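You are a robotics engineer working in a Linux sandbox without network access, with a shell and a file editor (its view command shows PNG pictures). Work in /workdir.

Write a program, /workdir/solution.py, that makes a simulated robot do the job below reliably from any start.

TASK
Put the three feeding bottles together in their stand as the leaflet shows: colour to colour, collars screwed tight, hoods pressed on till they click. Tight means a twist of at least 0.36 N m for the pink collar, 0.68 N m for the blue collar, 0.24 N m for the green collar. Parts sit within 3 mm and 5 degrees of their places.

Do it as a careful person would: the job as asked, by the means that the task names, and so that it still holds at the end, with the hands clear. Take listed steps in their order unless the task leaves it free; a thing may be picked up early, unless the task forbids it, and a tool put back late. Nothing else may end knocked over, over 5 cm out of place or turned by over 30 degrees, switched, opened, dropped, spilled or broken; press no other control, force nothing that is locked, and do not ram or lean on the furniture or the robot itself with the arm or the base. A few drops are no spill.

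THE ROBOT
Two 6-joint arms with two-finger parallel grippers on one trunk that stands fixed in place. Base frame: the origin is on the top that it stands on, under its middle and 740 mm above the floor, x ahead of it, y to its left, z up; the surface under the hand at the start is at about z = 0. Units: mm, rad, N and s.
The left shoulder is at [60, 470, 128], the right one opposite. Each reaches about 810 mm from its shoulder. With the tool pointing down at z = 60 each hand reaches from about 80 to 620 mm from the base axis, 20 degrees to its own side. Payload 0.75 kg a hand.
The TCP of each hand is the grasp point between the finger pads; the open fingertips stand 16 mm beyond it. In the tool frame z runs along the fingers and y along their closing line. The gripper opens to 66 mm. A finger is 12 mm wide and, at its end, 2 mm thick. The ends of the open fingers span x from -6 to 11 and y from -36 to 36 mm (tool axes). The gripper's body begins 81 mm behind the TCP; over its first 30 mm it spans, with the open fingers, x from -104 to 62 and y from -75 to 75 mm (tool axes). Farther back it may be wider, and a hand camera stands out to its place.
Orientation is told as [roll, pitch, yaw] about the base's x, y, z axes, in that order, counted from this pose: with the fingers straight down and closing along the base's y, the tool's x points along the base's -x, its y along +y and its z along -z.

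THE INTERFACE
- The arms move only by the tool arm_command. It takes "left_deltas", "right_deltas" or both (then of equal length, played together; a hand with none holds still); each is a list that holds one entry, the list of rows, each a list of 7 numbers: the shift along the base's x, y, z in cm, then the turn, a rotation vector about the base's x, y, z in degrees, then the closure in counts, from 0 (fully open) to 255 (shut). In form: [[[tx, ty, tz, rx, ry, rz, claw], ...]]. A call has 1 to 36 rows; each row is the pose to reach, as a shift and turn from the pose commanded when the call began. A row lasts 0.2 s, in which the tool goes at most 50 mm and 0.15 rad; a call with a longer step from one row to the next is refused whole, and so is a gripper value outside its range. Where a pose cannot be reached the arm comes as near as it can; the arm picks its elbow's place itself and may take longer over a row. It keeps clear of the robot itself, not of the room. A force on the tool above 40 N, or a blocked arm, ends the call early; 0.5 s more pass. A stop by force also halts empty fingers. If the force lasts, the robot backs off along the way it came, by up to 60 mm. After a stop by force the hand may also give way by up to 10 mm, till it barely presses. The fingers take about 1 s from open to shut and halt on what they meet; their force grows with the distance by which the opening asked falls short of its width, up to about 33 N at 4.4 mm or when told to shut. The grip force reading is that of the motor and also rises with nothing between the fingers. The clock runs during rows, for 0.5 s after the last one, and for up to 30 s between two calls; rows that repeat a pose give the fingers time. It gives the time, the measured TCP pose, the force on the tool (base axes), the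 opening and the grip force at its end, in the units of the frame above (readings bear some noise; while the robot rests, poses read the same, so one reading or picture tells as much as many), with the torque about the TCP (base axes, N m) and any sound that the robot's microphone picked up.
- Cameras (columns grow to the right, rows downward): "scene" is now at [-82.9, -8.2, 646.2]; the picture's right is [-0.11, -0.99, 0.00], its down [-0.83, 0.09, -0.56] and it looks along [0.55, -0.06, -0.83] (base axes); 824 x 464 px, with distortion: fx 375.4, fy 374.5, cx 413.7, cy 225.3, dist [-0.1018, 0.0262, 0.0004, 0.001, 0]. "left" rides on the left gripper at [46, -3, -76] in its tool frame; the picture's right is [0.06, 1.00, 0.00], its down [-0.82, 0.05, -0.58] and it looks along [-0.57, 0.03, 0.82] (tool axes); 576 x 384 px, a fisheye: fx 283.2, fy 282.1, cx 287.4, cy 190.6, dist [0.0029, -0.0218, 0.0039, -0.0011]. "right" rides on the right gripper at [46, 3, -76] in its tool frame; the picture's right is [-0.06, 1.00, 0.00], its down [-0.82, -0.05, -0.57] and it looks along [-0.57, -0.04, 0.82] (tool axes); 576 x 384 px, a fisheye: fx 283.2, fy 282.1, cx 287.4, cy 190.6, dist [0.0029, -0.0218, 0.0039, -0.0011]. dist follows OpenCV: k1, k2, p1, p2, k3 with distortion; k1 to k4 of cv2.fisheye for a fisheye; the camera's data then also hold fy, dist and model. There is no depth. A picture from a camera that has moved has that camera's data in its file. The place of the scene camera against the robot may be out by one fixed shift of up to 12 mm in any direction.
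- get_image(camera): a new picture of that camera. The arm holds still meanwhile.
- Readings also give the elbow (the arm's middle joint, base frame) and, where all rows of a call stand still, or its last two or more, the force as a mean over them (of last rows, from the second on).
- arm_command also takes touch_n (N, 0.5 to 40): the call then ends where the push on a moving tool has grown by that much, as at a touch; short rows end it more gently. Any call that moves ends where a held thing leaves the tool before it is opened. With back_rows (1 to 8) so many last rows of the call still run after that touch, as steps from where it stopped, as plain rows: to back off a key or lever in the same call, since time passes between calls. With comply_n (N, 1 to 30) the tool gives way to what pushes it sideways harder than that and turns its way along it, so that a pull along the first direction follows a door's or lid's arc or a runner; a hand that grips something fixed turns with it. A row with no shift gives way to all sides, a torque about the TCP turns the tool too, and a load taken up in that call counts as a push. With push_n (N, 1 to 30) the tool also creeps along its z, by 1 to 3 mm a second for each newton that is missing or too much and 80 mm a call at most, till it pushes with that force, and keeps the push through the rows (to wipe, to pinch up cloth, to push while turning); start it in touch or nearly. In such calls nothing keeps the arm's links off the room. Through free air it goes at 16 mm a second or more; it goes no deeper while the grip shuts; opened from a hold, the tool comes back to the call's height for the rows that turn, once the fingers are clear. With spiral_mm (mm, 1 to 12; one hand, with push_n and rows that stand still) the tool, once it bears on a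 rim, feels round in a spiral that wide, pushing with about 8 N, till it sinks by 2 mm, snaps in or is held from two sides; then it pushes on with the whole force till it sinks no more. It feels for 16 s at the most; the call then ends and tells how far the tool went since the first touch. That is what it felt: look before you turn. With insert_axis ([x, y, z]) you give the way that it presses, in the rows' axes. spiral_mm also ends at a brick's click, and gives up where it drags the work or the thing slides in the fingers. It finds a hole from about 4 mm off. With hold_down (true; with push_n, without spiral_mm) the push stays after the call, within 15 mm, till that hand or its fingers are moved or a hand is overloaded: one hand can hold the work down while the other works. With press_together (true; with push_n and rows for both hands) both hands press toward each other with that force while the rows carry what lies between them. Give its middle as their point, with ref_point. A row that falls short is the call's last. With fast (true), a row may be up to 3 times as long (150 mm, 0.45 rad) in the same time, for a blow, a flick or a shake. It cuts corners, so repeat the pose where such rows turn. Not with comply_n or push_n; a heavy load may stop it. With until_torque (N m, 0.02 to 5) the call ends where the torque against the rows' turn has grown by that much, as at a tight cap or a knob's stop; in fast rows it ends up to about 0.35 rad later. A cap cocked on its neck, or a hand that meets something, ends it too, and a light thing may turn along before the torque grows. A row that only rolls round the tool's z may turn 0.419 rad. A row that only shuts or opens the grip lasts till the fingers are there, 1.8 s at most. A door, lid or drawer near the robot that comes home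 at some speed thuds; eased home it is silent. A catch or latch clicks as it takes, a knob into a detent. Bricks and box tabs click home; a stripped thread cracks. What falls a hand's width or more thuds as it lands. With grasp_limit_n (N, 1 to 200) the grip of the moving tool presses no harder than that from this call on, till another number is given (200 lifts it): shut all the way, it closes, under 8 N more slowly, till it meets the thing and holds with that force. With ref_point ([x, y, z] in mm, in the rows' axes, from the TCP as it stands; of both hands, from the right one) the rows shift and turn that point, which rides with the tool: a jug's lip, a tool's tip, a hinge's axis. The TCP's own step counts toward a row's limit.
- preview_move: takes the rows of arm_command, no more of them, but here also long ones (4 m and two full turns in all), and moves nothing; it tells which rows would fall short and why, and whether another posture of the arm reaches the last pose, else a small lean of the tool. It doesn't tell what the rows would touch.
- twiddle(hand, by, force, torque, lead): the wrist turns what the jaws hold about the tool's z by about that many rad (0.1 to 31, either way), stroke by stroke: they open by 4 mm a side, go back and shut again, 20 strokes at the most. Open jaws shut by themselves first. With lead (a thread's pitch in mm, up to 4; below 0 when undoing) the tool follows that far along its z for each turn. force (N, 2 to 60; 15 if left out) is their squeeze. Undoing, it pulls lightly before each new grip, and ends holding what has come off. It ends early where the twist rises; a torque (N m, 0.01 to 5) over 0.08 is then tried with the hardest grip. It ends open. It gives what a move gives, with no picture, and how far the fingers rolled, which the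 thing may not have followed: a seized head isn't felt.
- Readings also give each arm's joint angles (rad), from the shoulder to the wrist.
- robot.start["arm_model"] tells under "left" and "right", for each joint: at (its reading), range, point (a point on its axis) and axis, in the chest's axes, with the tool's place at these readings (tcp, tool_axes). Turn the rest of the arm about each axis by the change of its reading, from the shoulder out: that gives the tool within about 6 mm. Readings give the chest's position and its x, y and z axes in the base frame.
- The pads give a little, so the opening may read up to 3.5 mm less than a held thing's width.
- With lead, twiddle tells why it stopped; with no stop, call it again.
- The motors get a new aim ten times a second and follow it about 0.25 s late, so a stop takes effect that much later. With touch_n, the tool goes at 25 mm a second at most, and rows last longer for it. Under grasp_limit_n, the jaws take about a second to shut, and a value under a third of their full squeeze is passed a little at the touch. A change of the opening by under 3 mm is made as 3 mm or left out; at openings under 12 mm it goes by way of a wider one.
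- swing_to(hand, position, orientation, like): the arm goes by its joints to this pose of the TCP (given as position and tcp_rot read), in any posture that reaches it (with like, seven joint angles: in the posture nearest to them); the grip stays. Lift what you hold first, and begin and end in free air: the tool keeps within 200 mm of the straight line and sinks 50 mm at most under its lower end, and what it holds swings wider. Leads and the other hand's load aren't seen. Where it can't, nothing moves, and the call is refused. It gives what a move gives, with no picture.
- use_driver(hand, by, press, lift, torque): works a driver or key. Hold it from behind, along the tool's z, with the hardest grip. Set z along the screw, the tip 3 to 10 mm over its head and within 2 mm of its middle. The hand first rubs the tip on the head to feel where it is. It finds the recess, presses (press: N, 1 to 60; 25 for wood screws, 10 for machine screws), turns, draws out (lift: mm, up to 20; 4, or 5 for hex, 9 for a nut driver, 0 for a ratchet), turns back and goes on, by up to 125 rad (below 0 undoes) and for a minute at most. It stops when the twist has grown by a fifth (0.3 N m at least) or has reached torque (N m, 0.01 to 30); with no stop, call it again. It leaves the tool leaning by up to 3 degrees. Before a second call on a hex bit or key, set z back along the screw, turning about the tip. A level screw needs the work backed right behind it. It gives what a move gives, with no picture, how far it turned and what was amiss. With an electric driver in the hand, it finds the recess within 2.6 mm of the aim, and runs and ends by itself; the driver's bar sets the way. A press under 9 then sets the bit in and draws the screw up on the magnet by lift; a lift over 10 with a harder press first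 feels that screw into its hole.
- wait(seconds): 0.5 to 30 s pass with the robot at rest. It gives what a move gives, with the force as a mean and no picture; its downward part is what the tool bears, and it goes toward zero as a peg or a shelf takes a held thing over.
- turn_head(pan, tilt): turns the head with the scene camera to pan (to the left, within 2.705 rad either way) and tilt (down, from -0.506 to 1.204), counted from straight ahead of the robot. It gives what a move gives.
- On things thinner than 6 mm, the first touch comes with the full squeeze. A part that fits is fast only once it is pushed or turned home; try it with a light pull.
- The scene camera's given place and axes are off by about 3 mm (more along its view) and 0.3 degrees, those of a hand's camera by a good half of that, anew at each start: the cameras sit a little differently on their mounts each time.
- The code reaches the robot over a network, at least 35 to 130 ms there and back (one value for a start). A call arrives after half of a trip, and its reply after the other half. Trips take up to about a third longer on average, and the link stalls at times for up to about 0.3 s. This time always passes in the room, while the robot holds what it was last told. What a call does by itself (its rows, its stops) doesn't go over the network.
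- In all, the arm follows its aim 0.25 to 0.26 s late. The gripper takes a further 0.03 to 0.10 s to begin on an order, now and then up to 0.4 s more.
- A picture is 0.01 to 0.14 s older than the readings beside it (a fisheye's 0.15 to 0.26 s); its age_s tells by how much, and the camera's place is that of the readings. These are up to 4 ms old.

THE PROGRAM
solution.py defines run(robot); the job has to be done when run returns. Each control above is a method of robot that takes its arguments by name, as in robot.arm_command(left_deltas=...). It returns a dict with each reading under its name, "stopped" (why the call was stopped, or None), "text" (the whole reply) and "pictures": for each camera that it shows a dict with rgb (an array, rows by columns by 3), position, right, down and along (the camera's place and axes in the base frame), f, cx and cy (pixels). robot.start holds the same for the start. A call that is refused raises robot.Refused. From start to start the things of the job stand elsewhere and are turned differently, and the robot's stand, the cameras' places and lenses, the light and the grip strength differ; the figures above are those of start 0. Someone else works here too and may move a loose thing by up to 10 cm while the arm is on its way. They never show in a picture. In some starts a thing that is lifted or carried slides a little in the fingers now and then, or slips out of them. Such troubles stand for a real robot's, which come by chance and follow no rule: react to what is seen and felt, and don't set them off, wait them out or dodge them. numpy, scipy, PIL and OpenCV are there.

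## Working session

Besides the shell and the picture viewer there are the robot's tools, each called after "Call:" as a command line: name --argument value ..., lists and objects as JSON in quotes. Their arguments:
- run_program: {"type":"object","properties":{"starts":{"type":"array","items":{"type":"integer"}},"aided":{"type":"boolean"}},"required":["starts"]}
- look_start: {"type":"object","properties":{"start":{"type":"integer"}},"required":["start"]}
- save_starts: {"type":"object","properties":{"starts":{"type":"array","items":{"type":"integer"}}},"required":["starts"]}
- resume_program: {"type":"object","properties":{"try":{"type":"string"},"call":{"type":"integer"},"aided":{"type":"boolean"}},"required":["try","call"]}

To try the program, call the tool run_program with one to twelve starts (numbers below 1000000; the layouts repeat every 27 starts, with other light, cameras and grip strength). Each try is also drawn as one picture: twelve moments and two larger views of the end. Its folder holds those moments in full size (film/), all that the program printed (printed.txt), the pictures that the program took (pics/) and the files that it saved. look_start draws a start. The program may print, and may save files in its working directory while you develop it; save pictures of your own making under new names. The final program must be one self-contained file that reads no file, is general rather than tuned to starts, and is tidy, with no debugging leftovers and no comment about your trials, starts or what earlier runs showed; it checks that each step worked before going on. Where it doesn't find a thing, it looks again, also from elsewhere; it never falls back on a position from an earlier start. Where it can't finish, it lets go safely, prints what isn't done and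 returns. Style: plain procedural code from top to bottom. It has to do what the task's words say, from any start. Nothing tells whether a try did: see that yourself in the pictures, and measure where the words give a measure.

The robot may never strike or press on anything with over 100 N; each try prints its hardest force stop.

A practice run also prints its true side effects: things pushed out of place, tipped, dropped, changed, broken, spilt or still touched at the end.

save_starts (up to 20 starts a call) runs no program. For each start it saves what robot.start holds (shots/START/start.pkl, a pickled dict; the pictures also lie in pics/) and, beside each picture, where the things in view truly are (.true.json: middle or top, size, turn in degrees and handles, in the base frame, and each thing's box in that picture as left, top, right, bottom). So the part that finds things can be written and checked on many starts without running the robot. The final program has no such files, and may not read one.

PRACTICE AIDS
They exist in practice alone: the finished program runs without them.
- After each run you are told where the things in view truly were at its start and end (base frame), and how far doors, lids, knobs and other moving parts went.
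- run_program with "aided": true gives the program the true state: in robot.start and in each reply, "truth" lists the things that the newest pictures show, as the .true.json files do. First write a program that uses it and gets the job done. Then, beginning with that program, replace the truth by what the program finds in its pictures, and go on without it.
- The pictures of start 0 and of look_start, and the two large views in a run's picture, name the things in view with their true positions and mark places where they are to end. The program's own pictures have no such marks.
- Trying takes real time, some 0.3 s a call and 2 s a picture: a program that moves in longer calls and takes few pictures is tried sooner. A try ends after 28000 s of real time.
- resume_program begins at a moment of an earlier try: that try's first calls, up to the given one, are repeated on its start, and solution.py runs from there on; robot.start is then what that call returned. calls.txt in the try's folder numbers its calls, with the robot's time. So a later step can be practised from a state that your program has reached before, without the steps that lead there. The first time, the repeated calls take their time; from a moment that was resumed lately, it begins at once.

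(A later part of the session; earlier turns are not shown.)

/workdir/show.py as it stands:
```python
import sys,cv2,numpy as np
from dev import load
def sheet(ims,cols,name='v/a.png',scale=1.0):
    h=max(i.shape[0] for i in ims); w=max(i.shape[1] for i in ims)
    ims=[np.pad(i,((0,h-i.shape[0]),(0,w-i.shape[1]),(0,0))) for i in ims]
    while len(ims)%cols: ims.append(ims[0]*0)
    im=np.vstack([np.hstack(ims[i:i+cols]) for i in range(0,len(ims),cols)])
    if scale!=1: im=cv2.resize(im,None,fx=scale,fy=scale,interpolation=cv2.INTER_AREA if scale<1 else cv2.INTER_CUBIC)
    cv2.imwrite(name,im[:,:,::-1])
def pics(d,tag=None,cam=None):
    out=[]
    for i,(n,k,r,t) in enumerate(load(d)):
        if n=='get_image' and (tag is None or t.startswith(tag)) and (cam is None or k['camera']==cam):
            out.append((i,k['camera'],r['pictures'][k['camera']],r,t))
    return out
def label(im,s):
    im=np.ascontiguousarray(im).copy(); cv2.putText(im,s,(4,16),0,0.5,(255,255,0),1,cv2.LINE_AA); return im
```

```bash
cd /workdir; cat src/p7*; cat tracer.py; cat fake.py
```

```text
# ---------------------------------------------------------------- the job

NOT_FOUND = []      # what was still missing after the last look around


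def look_around(robot):
    """Looks for what is missing, with the head and then from place after place with the hands."""
    for hand in HANDS:
        park(robot, hand)
    views = [take_view(robot, camera) for camera in ("scene",) + HANDS]
    search(views, fallen=True)
    for i, hand in product((4, 7, 2, 5, 1, 0, 3, 6), HANDS):
        pose = mirrored(hand, SURVEY[i])
        if missing() and travel_gaps(hand, inverse(ARM[hand], *pose)) > 15:
            travel(robot, hand, *pose)
            views = views[:1] + views[-2:] + [take_view(robot, hand)]
            search(views[::-1], fallen=True)
    NOT_FOUND[:] = missing()


def recover(robot):
    """Frees the hands after a setback: what is still held is set down, and the arms go back."""
    for hand in sorted(HANDS, key=lambda h: -pose_now(h)[0][2]):
        held = [thing for thing, _, _ in HELD[hand]]
        if held and opening_now(hand) < 0.4 * WIDTH[held[0]["kind"]]:
            HELD[hand] = []
            forget(*held)
            READING.update(robot.wait(seconds=2))
        elif held:
            try:
                track_held(hand)
                part = held[0]
                places = [part["from"]] + free_places(part, rings(), [UP], [hand]) if len(held) == 1 else []
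                place = next((p for p in places if placing_pose(hand, p) and is_vacant(p)), None)
                if place:
                    put_down(robot, hand, place)
            except Setback as setback:
                print("Setback:", setback)
        if HELD[hand]:
            tcp, axes = pose_now(hand)
            track_held(hand)
            drop = min(t["foot"][2] + lowest_point(t["kind"], t["axis"]) for t in held) - MAT_TOP
            drive(robot, {hand: with_lead(hand, paced(hand, line_to(hand, tcp - drop * UP, axes), 8))}, touch_n=5)
            forget(*held)
        if CLAW[hand] > 0 or travel_gaps(hand, joints_now(hand)) < 5:
            let_go(robot, hand, min(opening_now(hand) + 20, 66))


def persist(robot, step, *arguments):
    """Carries out a step, trying again after setbacks."""
    for _ in range(7):
        try:
            if missing() != NOT_FOUND:
                look_around(robot)
            if len(rings()) == 3:
                step(robot, *arguments)
            return
        except (Setback, robot.Refused) as setback:
            print("Setback:", setback)
            recover(robot)


def move_aside(robot, part, stand):
    """Moves a part, or else a neighbour that hems it in, to a place where it can wait; whether it could."""
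    nearest = sorted(loose_parts(), key=lambda t: np.linalg.norm(middle_of(t) - middle_of(part)))
    neighbours = [t for t in nearest[1:3] if np.linalg.norm(middle_of(t) - middle_of(part)) < 140]
    for thing, lying in [(part, False)] + [(t, False) for t in neighbours] + [(part, True)]:
        place = waiting_place(thing, stand, lying) if thing.get("moves", 0) < 3 else None
        if place:
            thing["moves"] = thing.get("moves", 0) + 1
            transfer(robot, thing, place)
            return True
    return False


def set_up_stand(robot):
    """Puts the empty stand where both hands can work on all three bottles, and clears its surroundings."""
    if any(thing["ring"] for thing in THINGS):
        return
    goal = None if fit_for_work(rings(), 0.6) else best_stand_place()
    if goal:
        for part in loose_parts():
            if in_the_way(part, goal):
                move_aside(robot, part, goal)
        if any(off_stand(hull_points(part), goal).min() < 55 for part in loose_parts()):
            raise Setback("the stand's new place isn't clear")
        carry_stand(robot, goal)
        if not fit_for_work(rings(), 0.6):
            raise Setback("the stand doesn't stand well")
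    for part in loose_parts():
        if in_the_way(part, rings()):
            move_aside(robot, part, rings())


def seat_part(robot, kind, colour):
    """Puts the part of a kind into its seat over the ring of a colour, if it is that part's turn there."""
    stack = stack_of(colour)
    if len(stack) != PARTS.index(kind) or (kind == "hood" and not stack[2].get("tight")):
        return
    for _ in range(4):
        goal = seat_of(kind, ring_of(colour))
        parts = [t for t in loose_parts() if (t["kind"], t["colour"]) == (kind, goal["colour"])]
        if not parts:
            return
        merits = [best_link(part, goal, THINGS)[0] for part in parts]
        part = parts[np.argmax(merits)]
        if max(merits) > 0:
            SOUNDS.clear()
            transfer(robot, part, goal)
            part["clicked"] = kind == "hood" and heard_click()
            return
        if not move_aside(robot, part, rings()):
            return


def tighten(robot, colour):
    """Screws a collar tight, after moving aside any part that would be in the hands' way."""
    stack, ring = stack_of(colour), ring_of(colour)
    if len(stack) != 3 or stack[2].get("tight"):
        return
    plan, unhindered = screw_plan(ring, THINGS), screw_plan(ring, without(THINGS, loose_parts()))
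    if unhindered and (not plan or plan["hold_merit"] < 0.5 * unhindered["hold_merit"]):
        wrist = ring["foot"] - 120 * unhindered["hold_axes"][:, 2]
        if move_aside(robot, min(loose_parts(), key=lambda t: np.linalg.norm(middle_of(t) - wrist)), rings()):
            plan = screw_plan(ring, THINGS)
    if not plan:
        raise Setback(f"no room to screw the {colour} collar")
    screw_collar(robot, ring, plan)


def click_hood(robot, colour):
    stack = stack_of(colour)
    if len(stack) == 4 and not stack[3].get("clicked") and stack[3].get("presses", 0) < 3:
        press_hood(robot, stack[3])


def left_to_do():
    undone = []
    for colour in COLOURS:
        stack = stack_of(colour)
        undone += [f"the {kind} of the {colour} bottle isn't in place" for kind in PARTS[len(stack):]]
        undone += [f"the {name_of(t)} isn't {state}" for t in stack
                   for kind, state in (("collar", "tight"), ("hood", "clicked")) if t["kind"] == kind and not t.get(state)]
    return undone


def run(robot):
    survey(robot)
    persist(robot, set_up_stand)
    for _ in range(2):
        for kind, _, colour in product(PARTS[:3], range(2), COLOURS):
            persist(robot, seat_part, kind, colour)
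        for colour in COLOURS:
            persist(robot, tighten, colour)
        for _, colour in product(range(2), COLOURS):
            persist(robot, seat_part, "hood", colour)
            persist(robot, click_hood, colour)
        if left_to_do() and missing():
            NOT_FOUND.clear()
    for hand in HANDS:
        persist(robot, park, hand)
    for undone in left_to_do():
        print("Not done:", undone)
"""Development only: logs calls and steps of the program, with comparison to the truth when aided."""
import sys,os,pickle,time,traceback,numpy as np
np.set_printoptions(precision=1,suppress=True,linewidth=200,floatmode='fixed')
STATE='THINGS ROOM ERRORS GAINS MOUNT COMMAND CLAW SLIDING TRIM HELD READING NOT_FOUND CHANCE'.split()
class Rec:
    def __init__(s,robot,n=0):
        s.r=robot; s.start=robot.start; s.Refused=robot.Refused; s.n=n; s.f=open('log.pkl','wb'); s.truth={}; s.clock=0
        pickle.dump(('start',{},robot.start,n),s.f)
    def __getattr__(s,name):
        def f(**k):
            s.n+=1
            try: r=getattr(s.r,name)(**k)
            except s.Refused as e:
                pickle.dump((name,k,{'refused':str(e)},s.n),s.f); raise
            q=dict(r,text=r.get('text','') if r.get('stopped') or r.get('heard') else '',pictures={c:{a:b for a,b in p.items() if a!='rgb'} for c,p in r.get('pictures',{}).items()})
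            pickle.dump((name,k,q,s.n),s.f); s.f.flush()
            s.clock=r.get('clock',s.clock)
            if name=='get_image':
                for t in r.get('truth') or []:
                    if 'size' in t: s.truth.setdefault(t['name'],[]); s.truth[t['name']]=[(n,u) for n,u in s.truth[t['name']] if n>s.n-3]+[(s.n,t)]
            if r.get('stopped') or r.get('heard'): print('      ! %d %s | %s'%(s.n,r.get('stopped'),r.get('heard')))
            return r
        return f
def install(G):
    R={'depth':0}
    def true_of(t,fresh=4):
        r=R['r']
        if t['kind']=='ring':
            c=r.truth.get('bottle stand')
            if not c: return ''
            u=c[-1][1]; d=np.array([np.cos(np.radians(u['yaw'])),np.sin(np.radians(u['yaw'])),0]); k=['pink','blue','green'].index(t['colour'])-1
            return ' err %s'%(t['foot']-(np.array(u['centre'])+85*k*d-[0,0,6]))
        c=[u for n,u in r.truth.get(G['name_of'](t).replace('bottle','feeding bottle'),[]) if n>r.n-fresh]
        if not c: return ''
        m=G['middle_of'](t); u=min(c,key=lambda u:np.linalg.norm(m-u['centre']))
        return ' err %s true z %.0f tilt %s yaw %.0f'%(m-u['centre'],u['centre'][2],u['tilt'],u['yaw'])
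    def show(a):
        if isinstance(a,dict) and 'kind' in a: return '<%s %s %.0f°%s>'%(G['name_of'](a),a['foot'],G['lean_of'](a['axis']),' in '+a['ring'] if a['ring'] else '')
        if isinstance(a,dict) and 'turner' in a: return 'plan(%s tilt %d first %.0f stroke %d hold h%d tilt %.0f merit %.0f)'%(a['turner'],a['tilt'],a['first'],a['stroke'],a['hold_height'],G['lean_of'](-a['hold_axes'][:,2]),a['hold_merit'])
        if isinstance(a,np.ndarray) and a.shape==(3,3): return 'axes(tilt %.0f head %.0f)'%(G['lean_of'](-a[:,2]),np.degrees(np.arctan2(-a[0,1],a[1,1])))
        if isinstance(a,(list,tuple)) and a and isinstance(a[0],dict): return '[views]' if 'rgb' in a[0] else ' '.join(map(show,a))
        if isinstance(a,dict): return '{}'
        if isinstance(a,(float,np.floating)): return '%.2f'%a
        if callable(a) and not isinstance(a,Rec): return a.__name__
        return '' if isinstance(a,Rec) else str(a)
    def say(*a): print('%4d %5.0f'%(R['r'].n,R['r'].clock),' '*R['depth'],*a,flush=True)
    def wrap(name,before=True,after=None):
        f=G.get(name)
        if f is None: return
        def g(*a,**k):
            if before: say(name,*[show(x) for x in a])
            R['depth']+=1; t=time.process_time()
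            try: r=f(*a,**k)
            except Exception as e:
                if after and not before: say(name,'X',after(None,*a))
                raise
            finally: R['depth']-=1
            if after:
                s=after(r,*a)
                if s: say(name,'->',s,'(cpu %.0f)'%(time.process_time()-t) if time.process_time()-t>4 else '')
            return r
        g.__name__=name; G[name]=g
    RD=G['READING']
    F=lambda h:'F %s w %.1f'%(np.array(RD[h+'_force']),RD[h+'_width'])
    def all_things(r,*a): return 'missing %s\n'%G['missing']()+'\n'.join('            '+show(t)+true_of(t,99) for t in G['THINGS'])
    for n in 'transfer carry_stand screw_collar press_hood recover move_aside pick_up put_down'.split(): wrap(n)
    wrap('calibrate',False,all_things); wrap('look_around',True,all_things)
    wrap('best_stand_place',False,lambda r:show(r) if r else 'none')
    wrap('search',False,lambda r,*a:'missing %s'%G['missing']())
    wrap('refit',False,lambda r,p,v:show(p)+true_of(p)+' sup %.2f'%G['support']([p],v[:1])[0])
    wrap('check_hold',False,lambda r,h,v:(lambda p,f,a:'%s in tool %s %s sup %.2f w %.1f'%(show(p)+true_of(p),f,a*57.3,G['support']([p],[v])[0],RD[h+'_width']))(*G['HELD'][h][0]) if G['HELD'][h] else '')
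    wrap('settle',False,lambda r,rb,h,*a:'%s %s'%(r,F(h)))
    wrap('lower',False,lambda r,rb,h,g,ht,p:'%s (aim %.0f) off %s %s'%(show(r),ht,(G['HELD'][h][0][0]['foot']-g['foot'])[:2],F(h)))
    wrap('wiggle',False,lambda r,rb,h,g,*a:'%s off %s %s'%(show(r),(G['HELD'][h][0][0]['foot']-g['foot'])[:2],F(h)))
    wrap('insert',False,lambda r,*a:str(r))
    wrap('close_on',False,lambda r,rb,h,k,s:'%s %s %s'%(h,k,F(h)) if k!='collar' or abs(RD[h+'_width']-54.3)>1 else '')
    wrap('check_seated',False,lambda r,p,g,v:show(p)+true_of(p)+' sup %.2f'%G['support']([p],v)[0])
    wrap('follow_stand',False,lambda r,v,s:(lambda x:' '.join(true_of(t) for t in G['rings']()[::2]) if x else '')(R['r'].truth and len(G['rings']())==3 and not any(t['kind']=='ring' for t in G['carried']())))
    def stroke(r,rb,plan,c):
        h=plan['turner']; o=G['OTHER'][h]
        return 'turned %.0f head %.0f/%s own %.2f hold %.2f wary %s z %.1f %s hold %s'%(c['turned'],G['heading_now'](h,plan['first']),show(r),G['twist_on'](h,c),G['twist_on'](o,c),c.get('wary'),(G['pose_now'](h)[0]+G['pose_now'](h)[1]@G['GRIP_POINT'])[2],F(h),F(o))
    wrap('screw_stroke',False,stroke)
    persist=G['persist']
    def checkpointed(robot,step,*a):
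        if R.get('saved')!=R['r'].n:
            R['saved']=R['r'].n; RD.pop('pictures',None); pickle.dump({k:G[k] for k in STATE},open('ck%04d.pkl'%R['r'].n,'wb'))
        return persist(robot,step,*a)
    G['persist']=checkpointed
    run=G['run']
    def traced(robot):
        out=sys.stdout; sys.stdout=open('out.txt','w'); n=0
        if os.path.exists('/workdir/resume.txt'):
            path=open('/workdir/resume.txt').read().strip(); n=int(path[-8:-4])
            for k,v in pickle.load(open(path,'rb')).items():
                if k=='ERRORS': G['correct_cameras'](v,[])
                elif isinstance(v,list): G[k][:]=v
                elif isinstance(v,dict): G[k].update(v)
                else: G[k]=v
            G['survey']=lambda robot:None
        R['r']=r=Rec(robot,n)
        try: run(r)
        except Exception: traceback.print_exc(file=sys.stdout); print('CRASH',traceback.format_exc().split('\n')[-2],file=out)
        say('END',G['left_to_do']())
        sys.stdout.close(); sys.stdout=out
        print('setbacks',open('out.txt').read().count('Setback:'),'undone',len(G['left_to_do']()))
    G['run']=traced
"""Development only: a crude stand-in for the robot, to exercise the program's logic."""
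import sys,os,pickle,importlib.util,numpy as np,cv2
from scipy.spatial.transform import Rotation
from lib import fresh,start_truth,true_things,true_room
RGB={'pink':(225,110,150),'blue':(50,115,200),'green':(70,165,70),'latex':(215,185,125)}
class Fake:
    class Refused(Exception): pass
    def __init__(s,n,trouble=0):
        s.m=m=fresh('5'); s.g=np.random.default_rng(n); T=start_truth(n); s.T=true_things(m,T); m.ROOM.update(true_room(m,T)); s.trouble=trouble
        st=pickle.load(open(f'/workdir/shots/{n%27}/start.pkl','rb')); s.cam=st['pictures']; m.READING.update(st)
        for h in m.HANDS:
            p,R=m.read_pose(h); cp,cR=m.told_pose(st['pictures'][h]); m.MOUNT[h]=((cp-p)@R,R.T@cR)
        s.err=s.g.normal(size=42)*m.ERROR_SPREAD*0.5; m.correct_cameras(s.err,[])
        s.cmd={h:m.read_pose(h) for h in m.HANDS}; s.q={h:m.inverse(m.AS_READ[h],*s.cmd[h]) for h in m.HANDS}
        s.w={h:66. for h in m.HANDS}; s.held={h:None for h in m.HANDS}; s.F={h:np.zeros(3) for h in m.HANDS}; s.tz=0; s.t=0; s.heard=None; s.n=0; s.head=(-0.1,0.98); s.worst={}
        s.start=s.rd(); s.start['pictures']={c:s.get_image(c)['pictures'][c] for c in('scene','left','right')}; s.n=0; os.makedirs('pics',exist_ok=True)
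    def rd(s,stopped=None):
        m=s.m; r=dict(stopped=stopped,clock=s.t,pictures={},text='')
        if s.heard: r['heard']=s.heard; s.heard=None
        for h in m.HANDS:
            p,R=m.forward(m.AS_READ[h],s.q[h])[:2]; fix=s.held[h] and s.held[h][0]=='fixed'; tz=s.tz*(1 if s.held[h][1]['kind']=='collar' else -1) if fix else 0
            r.update({h+'_position':list(p.round(1)),h+'_tcp_rot':list(Rotation.from_matrix(R@m.FINGERS_DOWN).as_euler('xyz').round(3)),h+'_joint angles':list(np.insert(s.q[h],2,0).round(3)),
                h+'_width':s.w[h],h+'_grip_force':0,h+'_force':list(s.F[h]),h+'_ft_torque':[0,0,tz+s.g.normal(0.03,0.02)]})
        return r
    def pose(s,h): return s.m.forward(s.m.ARM[h],s.q[h])[:2]
    def stack(s,c): return s.m.stack_of(c,s.T)
    def rings(s): return [t for t in s.T if t['kind']=='ring']
    def rest_z(s,t):
        """height at which the foot comes to rest here, and the ring"""
        m=s.m
        for r in s.rings() if t['kind']!='ring' else []:
            d=np.linalg.norm((t['foot']-r['foot'])[:2]); st=[u for u in s.stack(r['colour']) if u is not t]
            if d<18 and len(st)==m.PARTS.index(t['kind']):
                z=r['foot'][2]+m.SEAT[t['kind']]; c={'bottle':22,'teat':6,'collar':10.5,'hood':6}[t['kind']]
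                if d<2 or t['foot'][2]<z+c-1.5: return z,r,True
                return z+c,r,False
        return m.floor_at(t['foot'])-m.lowest_point(t['kind'],t['axis'])+10*(t['kind']=='ring'),None,False
    def release(s,h):
        m=s.m; mode,things=s.held[h][:2]; s.held[h]=None; s.tz=0
        if mode=='fixed': return
        for t in things:
            t.pop('squash',None); z,r,inside=s.rest_z(t)
            if t['foot'][2]-z>15:
                print('FAKE: dropped',m.name_of(t),round(t['foot'][2]-z)); a=s.g.random()*6.3; t['foot']=t['foot']+s.g.normal(0,25,3)
                t['axis']=np.array([np.cos(a),np.sin(a),-0.2*(t['kind']=='teat')]) if t['kind']=='bottle' or (t['kind']!='collar' and s.g.random()<0.5) else m.UP*s.g.choice([1,1,-1]) if t['kind']!='teat' else m.UP; t['axis']=m.unit(t['axis'])
                for _ in range(50):
                    if m.cylinder_distances(m.hull_points(t)*[1,1,0]+[0,0,20],m.obstacles([u for u in s.T if u is not t])).min()>3: break
                    t['foot']=t['foot']+s.g.normal(0,20,3)
                z,r,inside=m.floor_at(t['foot'])-m.lowest_point(t['kind'],t['axis']),None,False
            t['foot']=np.append(t['foot'][:2],z)
            if m.lean_of(t['axis'])<15: t['axis']=m.UP
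            if inside: t['ring']=r['colour']; t['foot']=r['foot']+m.SEAT[t['kind']]*m.UP
    def grip(s,h,claw):
        m=s.m; want=66-0.26*claw; p,R=s.pose(h); c=p+R@m.GRIP_POINT; W={'ring':4.5,'bottle':52,'teat':23,'collar':54.3,'hood':53}
        if s.held[h]:
            if want>s.w[h]+2: s.release(h); s.w[h]=want
            return
        if want<s.w[h]:
            for t in sorted(s.T,key=lambda t:-['ring','bottle','teat','collar','hood'].index(t['kind'])):
                l=(c-t['foot'])@t['axis']; d=c-t['foot']-l*t['axis']; k=t['kind']
                if 2<l<m.HEIGHT[k]-2 and want<W[k] and (abs(np.linalg.norm(d)-30)<9 if k=='ring' else np.linalg.norm(d)<12):
                    s.w[h]=W[k]
                    if t['ring'] and (k!='teat'): s.held[h]=('fixed',t,np.arctan2(-R[0,1],R[1,1])); return
                    t['ring']=None; ts=s.rings() if k=='ring' else [t]
                    if k!='ring': t['foot']=t['foot']+R[:,1]*(d@R[:,1])
                    s.held[h]=('free',ts,[((u['foot']-p)@R,u['axis']@R) for u in ts]); return
        s.w[h]=want
    def go(s,h,p,R,claw):
        m=s.m; qc=m.inverse(m.AS_READ[h],p,R); sag,band=m.joint_lag(h,qc); band=band*(1+s.g.normal(0,0.12,6)); s.q[h]=np.clip(s.q[h],qc-sag-band,qc-sag+band); s.F[h]=np.zeros(3)
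        H=s.held[h]; p,R=s.pose(h)
        if H and H[0]=='free':
            t=H[1][0]; was=t['foot']; t['foot']=np.append((p+R@H[2][0][0])[:2],was[2]); z=s.rest_z(t)[0]; pen=z-(p+R@H[2][0][0])[2]
            if pen>0 and was[2]>z-8: p=p+pen*m.UP; s.q[h]=m.inverse(m.ARM[h],p,R); s.F[h]=pen*1.5*m.UP
            if s.trouble and s.g.random()<0.01 and t['kind']!='ring': H[2][0]=(H[2][0][0]-4*m.UP@R,H[2][0][1]); print('FAKE: slid')
            for u,(f,a) in zip(H[1],H[2]): u['foot']=p+R@f; u['axis']=R@a
            if t['kind']=='teat': t['squash']=np.eye(3)-(1-23/29)*np.outer(R[:,1],R[:,1])
            if s.trouble and s.g.random()<0.004*s.trouble and t['kind']!='ring': print('FAKE: slip'); s.release(h); s.w[h]=0.
        elif H:
            t=H[1]; pen=t['foot'][2]+{'collar':11,'hood':15}.get(t['kind'],-99)-(p+R@m.GRIP_POINT)[2]
            if t['kind']=='collar':
                a=np.arctan2(-R[0,1],R[1,1]); t['angle']=t.get('angle',0)+np.degrees((H[2]-a+np.pi)%(2*np.pi)-np.pi); s.held[h]=('fixed',t,a)
                s.tz=0.1+max(t['angle']-760,0)*0.06; t['tz']=max(t.get('tz',0),s.tz); t['foot']=np.append(t['foot'][:2],18+117.5-6*min(t['angle']/760,1))
            if pen>0:
                s.q[h]=m.inverse(m.ARM[h],p+pen*m.UP,R); J=m.jacobian(m.ARM[h],s.q[h])[2]; s.F[h]=pen/np.sum(J*J/m.STIFFNESS)*m.UP
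                if t['kind']=='hood' and s.F[h][2]>22 and not t.get('snap'): t['snap']=True; s.heard='snap'
        s.grip(h,claw)
        if not s.held[h]:
            c,r=m.arm_balls(h,s.q[h],s.w[h]); gp=p+R@m.GRIP_POINT
            for t in s.T:
                if np.linalg.norm(m.middle_of(t)-gp)>45+(t['kind']=='bottle')*60 and (m.cylinder_distances(c,m.obstacles([t])[:len(m.BULK[t['kind']])])-r).min()<-3: print('FAKE: HIT',h,m.name_of(t),s.n)
    def swing_to(s,hand,position,orientation): s.n+=1; s.cmd[hand]=(np.array(position),s.m.FINGERS_DOWN); s.go(hand,*s.cmd[hand],0); return s.rd()
    def turn_head(s,pan,tilt): s.n+=1; s.head=(pan,tilt); return s.rd()
    def wait(s,seconds): s.n+=1; s.t+=seconds; return s.rd()
    def arm_command(s,**k):
        m=s.m; s.n+=1; rows={h:np.array(k[h+'_deltas'][0]) for h in m.HANDS if h+'_deltas' in k}; stop=None; tz=s.tz; base=dict(s.cmd)
        assert set(k)<={'left_deltas','right_deltas','until_torque','touch_n','grasp_limit_n'} and len({len(a) for a in rows.values()})==1
        for a in rows.values():
            assert 1<=len(a)<=36 and np.isfinite(a).all() and np.linalg.norm(np.diff(np.vstack([[0,0,0],a[:,:3]]),axis=0),axis=1).max()<5 and 0<=a[:,6].min() and a[:,6].max()<=255
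            r=Rotation.from_rotvec(np.vstack([[0,0,0],a[:,3:6]]),degrees=True); assert (r[1:]*r[:-1].inv()).magnitude().max()<0.15
        if s.trouble and len(a)>10 and s.g.random()<0.02*s.trouble:
            loose=[t for t in s.T if not t['ring'] and t['kind']!='ring' and not any(H and H[0]=='free' and H[1][0] is t for H in s.held.values())]
            if loose:
                t=loose[s.g.integers(len(loose))]; u=dict(t,foot=t['foot']+np.append(s.g.uniform(-70,70,2),0))
                if m.on_mat(u['foot'])>30 and m.on_mat(t['foot'])>10 and m.cylinder_distances(m.hull_points(u),m.obstacles([x for x in s.T if x is not t])).min()>8: t['foot']=u['foot']; print('FAKE: moved',m.name_of(t))
        for i in range(len(a)):
            s.t+=0.2
            for h,a in rows.items():
                s.cmd[h]=(base[h][0]+10*a[i,:3],Rotation.from_rotvec(a[i,3:6],degrees=True).as_matrix()@base[h][1]); s.go(h,*s.cmd[h],a[i,6])
                if s.F[h][2]>min(40,k.get('touch_n',99)): stop='force'
            if 'until_torque' in k and s.tz>max(tz,0.1)+k['until_torque']: stop='torque'
            if stop:
                for h in rows: s.cmd[h]=m.forward(m.AS_READ[h],s.q[h])[:2]
                break
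        s.t+=0.6; return s.rd(stop)
    def truth(s):
        m=s.m; out=[]
        for t in s.T:
            if t['kind']!='ring': out.append(dict(name=m.name_of(t).replace('bottle','feeding bottle'),centre=list(m.middle_of(t)),size=1,yaw=0,tilt=round(m.lean_of(t['axis']))))
        a,b,c=s.rings(); d=c['foot']-a['foot']
        return out+[dict(name='bottle stand',centre=list(b['foot']+[0,0,6]),size=1,yaw=np.degrees(np.arctan2(d[1],d[0])),tilt=0)]
    def get_image(s,camera):
        m=s.m; s.n+=1; s.t+=0.1; pic={k:v for k,v in s.cam[camera].items()}
        if camera=='scene':
            A=m.about(2,s.head[0])@m.about(1,s.head[1])@np.array([[0,-1,0],[0,0,-1],[1,0,0.]]).T; P=np.array([-77.1,0.1,652.6])
        else:
            p,R=m.forward(m.AS_READ[camera],s.q[camera])[:2]; P,A=p+R@m.MOUNT[camera][0],R@m.MOUNT[camera][1]
        pic.update(position=P.round(1),right=A[:,0].round(3),down=A[:,1].round(3),along=A[:,2].round(3)); K=2
        v=dict(camera=camera,told=(P,A),joints=s.q.get(camera),fisheye=camera!='scene',dist=pic['dist'],focal=K*np.array([pic['f'],pic['fy']]),centre=K*(np.array([pic['cx'],pic['cy']])+.5)-.5); v['place'],v['axes']=m.camera_pose(v,s.err)
        H,W=pic['rgb'].shape[:2]; im=np.full((H*K,W*K,3),(160,158,155),np.uint8); E=v['place']
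        def paint(Q,C):
            ok=((Q-E)@v['axes'][:,2]).min(1)>(-30 if v['fisheye'] else 60); X=np.round(m.project(v,Q[ok])*16).astype(np.int32)
            for x,c in zip(X,np.broadcast_to(C,(len(Q),3))[ok].tolist()):
                if np.abs(x).max()<16*4000: cv2.fillConvexPoly(im,x,c,8,4)
        def sheet(c,a,b,C,n=10):
            u=np.linspace(-1,1,n+1); g=c+u[:,None,None]*a+u[None,:,None]*b; paint(np.stack([g[:-1,:-1],g[1:,:-1],g[1:,1:],g[:-1,1:]],2).reshape(-1,4,3),np.array(C))
        c,A_,hf=m.ROOM['mat']; sheet(c+[0,0,8],A_[:,0]*150,A_[:,1]*350,(135,150,165),16)
        c,A_,hf=m.ROOM['easel']; sheet((c+A_@[40,0,0])*[1,1,0]+[0,0,2],A_[:,0]*96,A_[:,1]*210,(35,33,30))
        a,b,c=[r['foot'] for r in s.rings()]; d=m.unit(c-a); sheet(b,d*130,np.cross(m.UP,d)*45,(225,225,222))
        Qs=[];Cs=[]; an=np.arange(33)*np.pi/16; U=np.column_stack([np.cos(an),np.sin(an),0*an])
        for t in s.T+[dict(kind='hood',colour='o',foot=np.array([r[0],r[1],0]),axis=m.UP,squash=np.diag([3.2,3.2,1.6])) for r in m.ROOM['cloth'][::3]]:
            pr=m.PROFILES[t['kind']]; Fr=m.frame_of(t['axis'])
            for (r0,z0),(r1,z1) in zip(pr,np.roll(pr,-1,0)):
                if r0==r1==0 or (t['kind']=='bottle' and z0!=77): continue
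                for f0,f1 in zip(*(lambda u:(u[:-1],u[1:]))(np.linspace(0,1,int(np.hypot(r1-r0,z1-z0)/7)+2))):
                    ring=[(U*(r0+(r1-r0)*f)+m.UP*(z0+(z1-z0)*f))@Fr.T@t.get('squash',np.eye(3))+t['foot'] for f in(f0,f1)]
                    Q=np.stack([ring[0][:-1],ring[0][1:],ring[1][1:],ring[1][:-1]],1); N=m.unit(m.unit(U[:-1]+U[1:])*(z1-z0)-m.UP*(r1-r0))@Fr.T; ok=np.sum(N*(E-Q.mean(1)),1)>0
                    Qs.append(Q[ok]); Cs.append(np.outer(0.85+0.15*N[ok,2],RGB.get(t['colour'],(200,115,35))))
            if t['kind']=='bottle' and (m.middle_of(t)-E)@v['axes'][:,2]>20:
                mk=np.zeros(im.shape[:2],np.uint8)
                for (r0,z0),(r1,z1) in zip(pr[1:-2],pr[2:-1]): cv2.fillConvexPoly(mk,cv2.convexHull(np.round(m.project(v,np.vstack([U*r0+m.UP*z0,U*r1+m.UP*z1])@Fr.T+t['foot'])).astype(np.int32)),1)
                im[mk>0]=np.minimum(im[mk>0].astype(int)+18,255)
        for h in m.HANDS:
            c,r=m.arm_balls(h,s.q[h],s.w[h])
            if h==camera: c,r=c[:m.ON_FINGERS],r[:m.ON_FINGERS]
            d=m.unit(c-E); a=m.unit(np.cross(d,[0.1,0.2,1]))*r[:,None]*0.9; b=np.cross(d,a); Qs.append(np.stack([c+a,c+b,c-a,c-b],1)); Cs.append(np.full((len(c),3),20))
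        Q=np.vstack(Qs); C=np.vstack(Cs); o=np.argsort(-np.linalg.norm(Q.mean(1)-E,axis=1)); paint(Q[o],C[o])
        pic['rgb']=np.clip(cv2.resize(im,(W,H),interpolation=cv2.INTER_AREA)+s.g.normal(0,2,(H,W,3)),0,255).astype(np.uint8)
        if os.path.isdir('pics'): cv2.imwrite('pics/%03d_%s.png'%(s.n+1,camera),pic['rgb'][:,:,::-1])
        return dict(pictures={camera:pic},truth=s.truth(),stopped=None)
if __name__=='__main__':
    for n in map(int,sys.argv[2:]):
        os.system(f'rm -rf /tmp/f{n}'); os.makedirs(f'/tmp/f{n}'); os.chdir(f'/tmp/f{n}'); f=Fake(n,float(sys.argv[1]))
        import tracer; sol=fresh(); tracer.install(sol.__dict__); sol.run(f)
        print(n,'clock %.0f calls %d'%(f.t,f.n),[(len(f.stack(c)),[round(t['tz'],2) for t in f.stack(c) if 'tz' in t],any(t.get('snap') for t in f.stack(c))) for c in f.m.COLOURS],'hits',open('out.txt').read().count('HIT'),flush=True)
```

```bash
cd /workdir; cat lib.py; cat tp.py; cat lg.sh; ls runs; ls runs/020 | head -20
```

```text
import glob,sys,time,json,pickle,os
sys.path.insert(0,'/workdir')
def fresh(upto='9'):
    G={}
    for f in sorted(glob.glob('/workdir/src/p[0-9]*.py')):
        if os.path.basename(f)[1]<=upto: exec(compile(open(f).read(),f,'exec'),G)
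    class M: pass
    m=M(); m.__dict__=G; return m
import numpy as np,cv2
from dev import load
from show import sheet,label
def start_truth(s):
    seen={}
    for c in ['scene','left','right']:
        for t in json.load(open(f'/workdir/shots/{s%27}/pics/000_{c}.true.json'))['things']: seen.setdefault((t['name'],tuple(t.get('centre',[0]))),t)
    return list(seen.values())
class One:
    def __init__(s,r): s.r=r
    def get_image(s,camera): return s.r
def log_views(m,L,lo=0,hi=10**9):
    V=[]; st=L[0][2]; m.READING.update(st)
    if not m.MOUNT:
      for h in m.HANDS:
        p,R=m.read_pose(h); cp,cR=m.told_pose(st['pictures'][h]); m.MOUNT[h]=((cp-p)@R,R.T@cR)
    for i,(n,k,r,t) in enumerate(L):
        if 'left_position' in r: m.READING.update(r)
        if n=='get_image' and lo<=i<=hi: v=m.take_view(One(r),k['camera']); v['i']=i; v['truth']=r.get('truth'); v['tag']=t; V.append(v)
    return V
def draw(m,v,things=None,scale=1):
    im=cv2.resize(v['rgb'],None,fx=scale,fy=scale,interpolation=cv2.INTER_CUBIC)
    for th in (things if things is not None else m.THINGS):
        l=m.seen_outline(v,th)
        for x,c in zip(l['pixels'],l['coloured']): cv2.circle(im,tuple(np.round(((x+.5)*scale-.5)*16).astype(int)),8,(255,255,0) if c else (255,0,0),-1,cv2.LINE_AA,4)
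    return im
def truth_points(T):
    out=[]
    for t in T:
        if 'size' not in t: continue
        n=t['name']; c=np.array(t['centre'],float)
        if n=='bottle stand':
            d=np.array([np.cos(np.radians(t['yaw'])),np.sin(np.radians(t['yaw'])),0])
            out+=[(col+' ring',c+85*k*d+[0,0,5],0) for k,col in((-1,'pink'),(0,'blue'),(1,'green'))]
        elif n.split()[-1] in('teat','collar','hood','bottle'): out.append((n.replace('feeding ',''),c,t['tilt']))
    return out
def compare(m,T,things=None):
    rows=[]
    for n,c,tilt in truth_points(T):
        cand=[t for t in (things or m.THINGS) if m.name_of(t)==n]
        if not cand: rows.append((n,None,None)); continue
        t=min(cand,key=lambda t:np.linalg.norm(m.middle_of(t)-c)); rows.append((n,m.middle_of(t)-c,m.lean_of(t['axis'])-tilt))
    return rows
def restore(s,upto='9',hi=41):
    m=fresh(upto); E,T,R,G,M=pickle.load(open(f'/tmp/cal{s}.pkl','rb')); m.correct_cameras(E,[]); m.THINGS[:]=T; m.ROOM.update(R); m.GAINS.update(G); m.MOUNT.update(M); return m
def crop(m,v,th,size=200,reach=2):
    c=m.project(v,m.middle_of(th)); r=v['focal'][0]*(22+m.HEIGHT[th['kind']]*0.5)/np.linalg.norm(m.middle_of(th)-v['place'])*1.25; k=size/2/r
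    A=np.array([[k,0,size/2-k*c[0]],[0,k,size/2-k*c[1]]]); im=cv2.warpAffine(v['rgb'],A,(size,size),flags=cv2.INTER_CUBIC)
    l=m.seen_outline(v,th)
    if len(l['pixels']):
        off,cl=m.find_edges(v,th,l,reach); ok=(cl>0)&(np.abs(off)<0.7+0.7*l['scale'])
        for x,o,q in zip(l['pixels'],ok,cl): cv2.circle(im,tuple(np.round((A@[*x,1])*16).astype(int)),14,(255,255,0) if o else (255,0,0) if q>0 else (0,255,255),-1,cv2.LINE_AA,4)
    return label(im,'%s%d %.2f'%(v['camera'][0],v['i'],m.support([th],[v])[0]))
def aligned(R,T):
    P=np.array([c for (n,c,_),r in zip(truth_points(T),R) if r[1] is not None]); E=np.array([r[1] for r in R if r[1] is not None]); ok=np.linalg.norm(E-np.median(E,0),axis=1)<10
    w=np.sum(((P-P[ok].mean(0))[:,0]*(E-E[ok].mean(0))[:,1]-(P-P[ok].mean(0))[:,1]*(E-E[ok].mean(0))[:,0])[ok])/np.sum((P-P[ok].mean(0))[ok,:2]**2)
    f=lambda c:E[ok].mean(0)*[1,1,0]+np.cross([0,0,w],c-P[ok].mean(0))
    return f,np.degrees(w)
def true_things(m,T):
    out=[]
    for t in T:
        if 'size' not in t: continue
        n=t['name'].replace('feeding ',''); c=np.array(t['centre'],float)
        if n=='bottle stand':
            d=np.array([np.cos(np.radians(t['yaw'])),np.sin(np.radians(t['yaw'])),0])
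            out+=[dict(kind='ring',colour=col,foot=np.append((c+85*k*d)[:2],c[2]-6),axis=np.array([0,0,1.]),ring=None) for k,col in((-1,'pink'),(0,'blue'),(1,'green'))]
        elif n.split()[-1] in('teat','collar','hood','bottle'):
            col,kind=n.split(); a=np.radians(t['tilt'])
            if t['tilt']>60: y=np.radians(t['yaw']); h=np.array([np.cos(y),np.sin(y),0])
            else:
                mt=[u for u in T if u['name']=='bottle mat'][0]; A=m.about(2,np.radians(mt['yaw']-90)); l=(c-mt['centre'])@A; k=int(np.argmax(np.abs(l[:2])-[150,350])); h=A[:,k]*np.sign(l[k])
            ax=h*np.sin(a)+[0,0,np.cos(a)]
            out.append(dict(kind=kind,colour=col,foot=c-ax*m.HEIGHT[kind]/2,axis=ax,ring=None))
    return out
def true_room(m,T):
    g=lambda n:[t for t in T if n in t['name']]; R={}
    mt=g('bottle mat')[0]; R['mat']=(np.array(mt['centre'][:2]+[0.]),m.about(2,np.radians(mt['yaw']-90)),np.array([150.,350,8]))
    lf=g('leaflet')[0]; c=np.array(lf['centre'][:2]+[0.]); A=m.about(2,np.radians(lf['yaw']-90))
    R['leaflet']=(c+A@[18.5,0,133],A@m.about(1,np.radians(-30)),np.array([4,212,155])); R['easel']=(c+A@[-40,0,110],A,np.array([56,212,110]))
    R['cloth']=[[*s['centre'][:2],h/2,0,0,1,r,h/2] for s in g('shirt') for r,h in ((105,30),(85,75),(62,112))]
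    return R
from lib import *
np.set_printoptions(precision=0,suppress=True,linewidth=200)
for s in [int(a) for a in sys.argv[1:]] or range(27):
    m=fresh('5'); T=start_truth(s); m.THINGS[:]=true_things(m,T); m.ROOM.update(true_room(m,T)); t0=time.process_time()
    st=m.best_stand_place()
    if st is None: print(s,'NO PLACE'); continue
    d=st[2]['foot']-st[0]['foot']; print(s,st[1]['foot'][:2],round(np.degrees(np.arctan2(d[1],d[0]))),'t %.0f'%(time.process_time()-t0),end=' ')
    for t in m.loose_parts():
      if m.in_the_way(t,st):
        p=m.waiting_place(t,st) or m.waiting_place(t,st,True); print('|',m.name_of(t),m.middle_of(t)[:2],round(m.lean_of(t['axis'])),'->',None if p is None else '%s %d'%(p['foot'][:2],round(m.lean_of(p['axis']))),end=' ')
        if p: t.update(p)
    L=m.stand_link(st); print('link %.0f'%L[0],L[1],*['%s%d/%d/%d'%(p['turner'][0],p['tilt'],p['stroke'],p['hold_merit']) if p else None for p in [m.screw_plan(r,m.filled(st)+[t for t in m.THINGS if t['kind']=='hood']) for r in st]],flush=True)
#!/bin/sh
# sh lg.sh RUN START FROM TO : the trace between two call numbers
awk -v a=$3 -v b=$4 '/^ *[0-9]+ +[0-9]+ /{n=$1} n>=a && n<=b' runs/$1_start$2/out.txt | grep -v 'follow_stand\|^            <\|put_down\|look_around $' | sed 's/  */ /g; s/\[ /[/g; s/latex //g; s/ true z / z/; s/in tool/T/' | cut -c1-170
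003_start0
004_start12
005_start21
006_start12
006_start20
006_start39
007_start12
008_start20
009_start12
010_start12
011_start12
012_start12
013_start12
014_start12
015_start12
016_start12
017_start0
017_start12
017_start13
017_start14
017_start15
017_start19
017_start2
017_start23
017_start26
017_start4
017_start5
017_start9
018_start0
018_start12
018_start13
018_start14
018_start15
018_start19
018_start2
018_start23
018_start26
018_start4
018_start5
018_start9
019_start13
019_start40
020_start0
020_start1
020_start2
020_start3
020_start4
020_start5
020_start6
020_start7
020_start8
020_start9
021_start1ls: cannot access 'runs/020': No such file or directory
```

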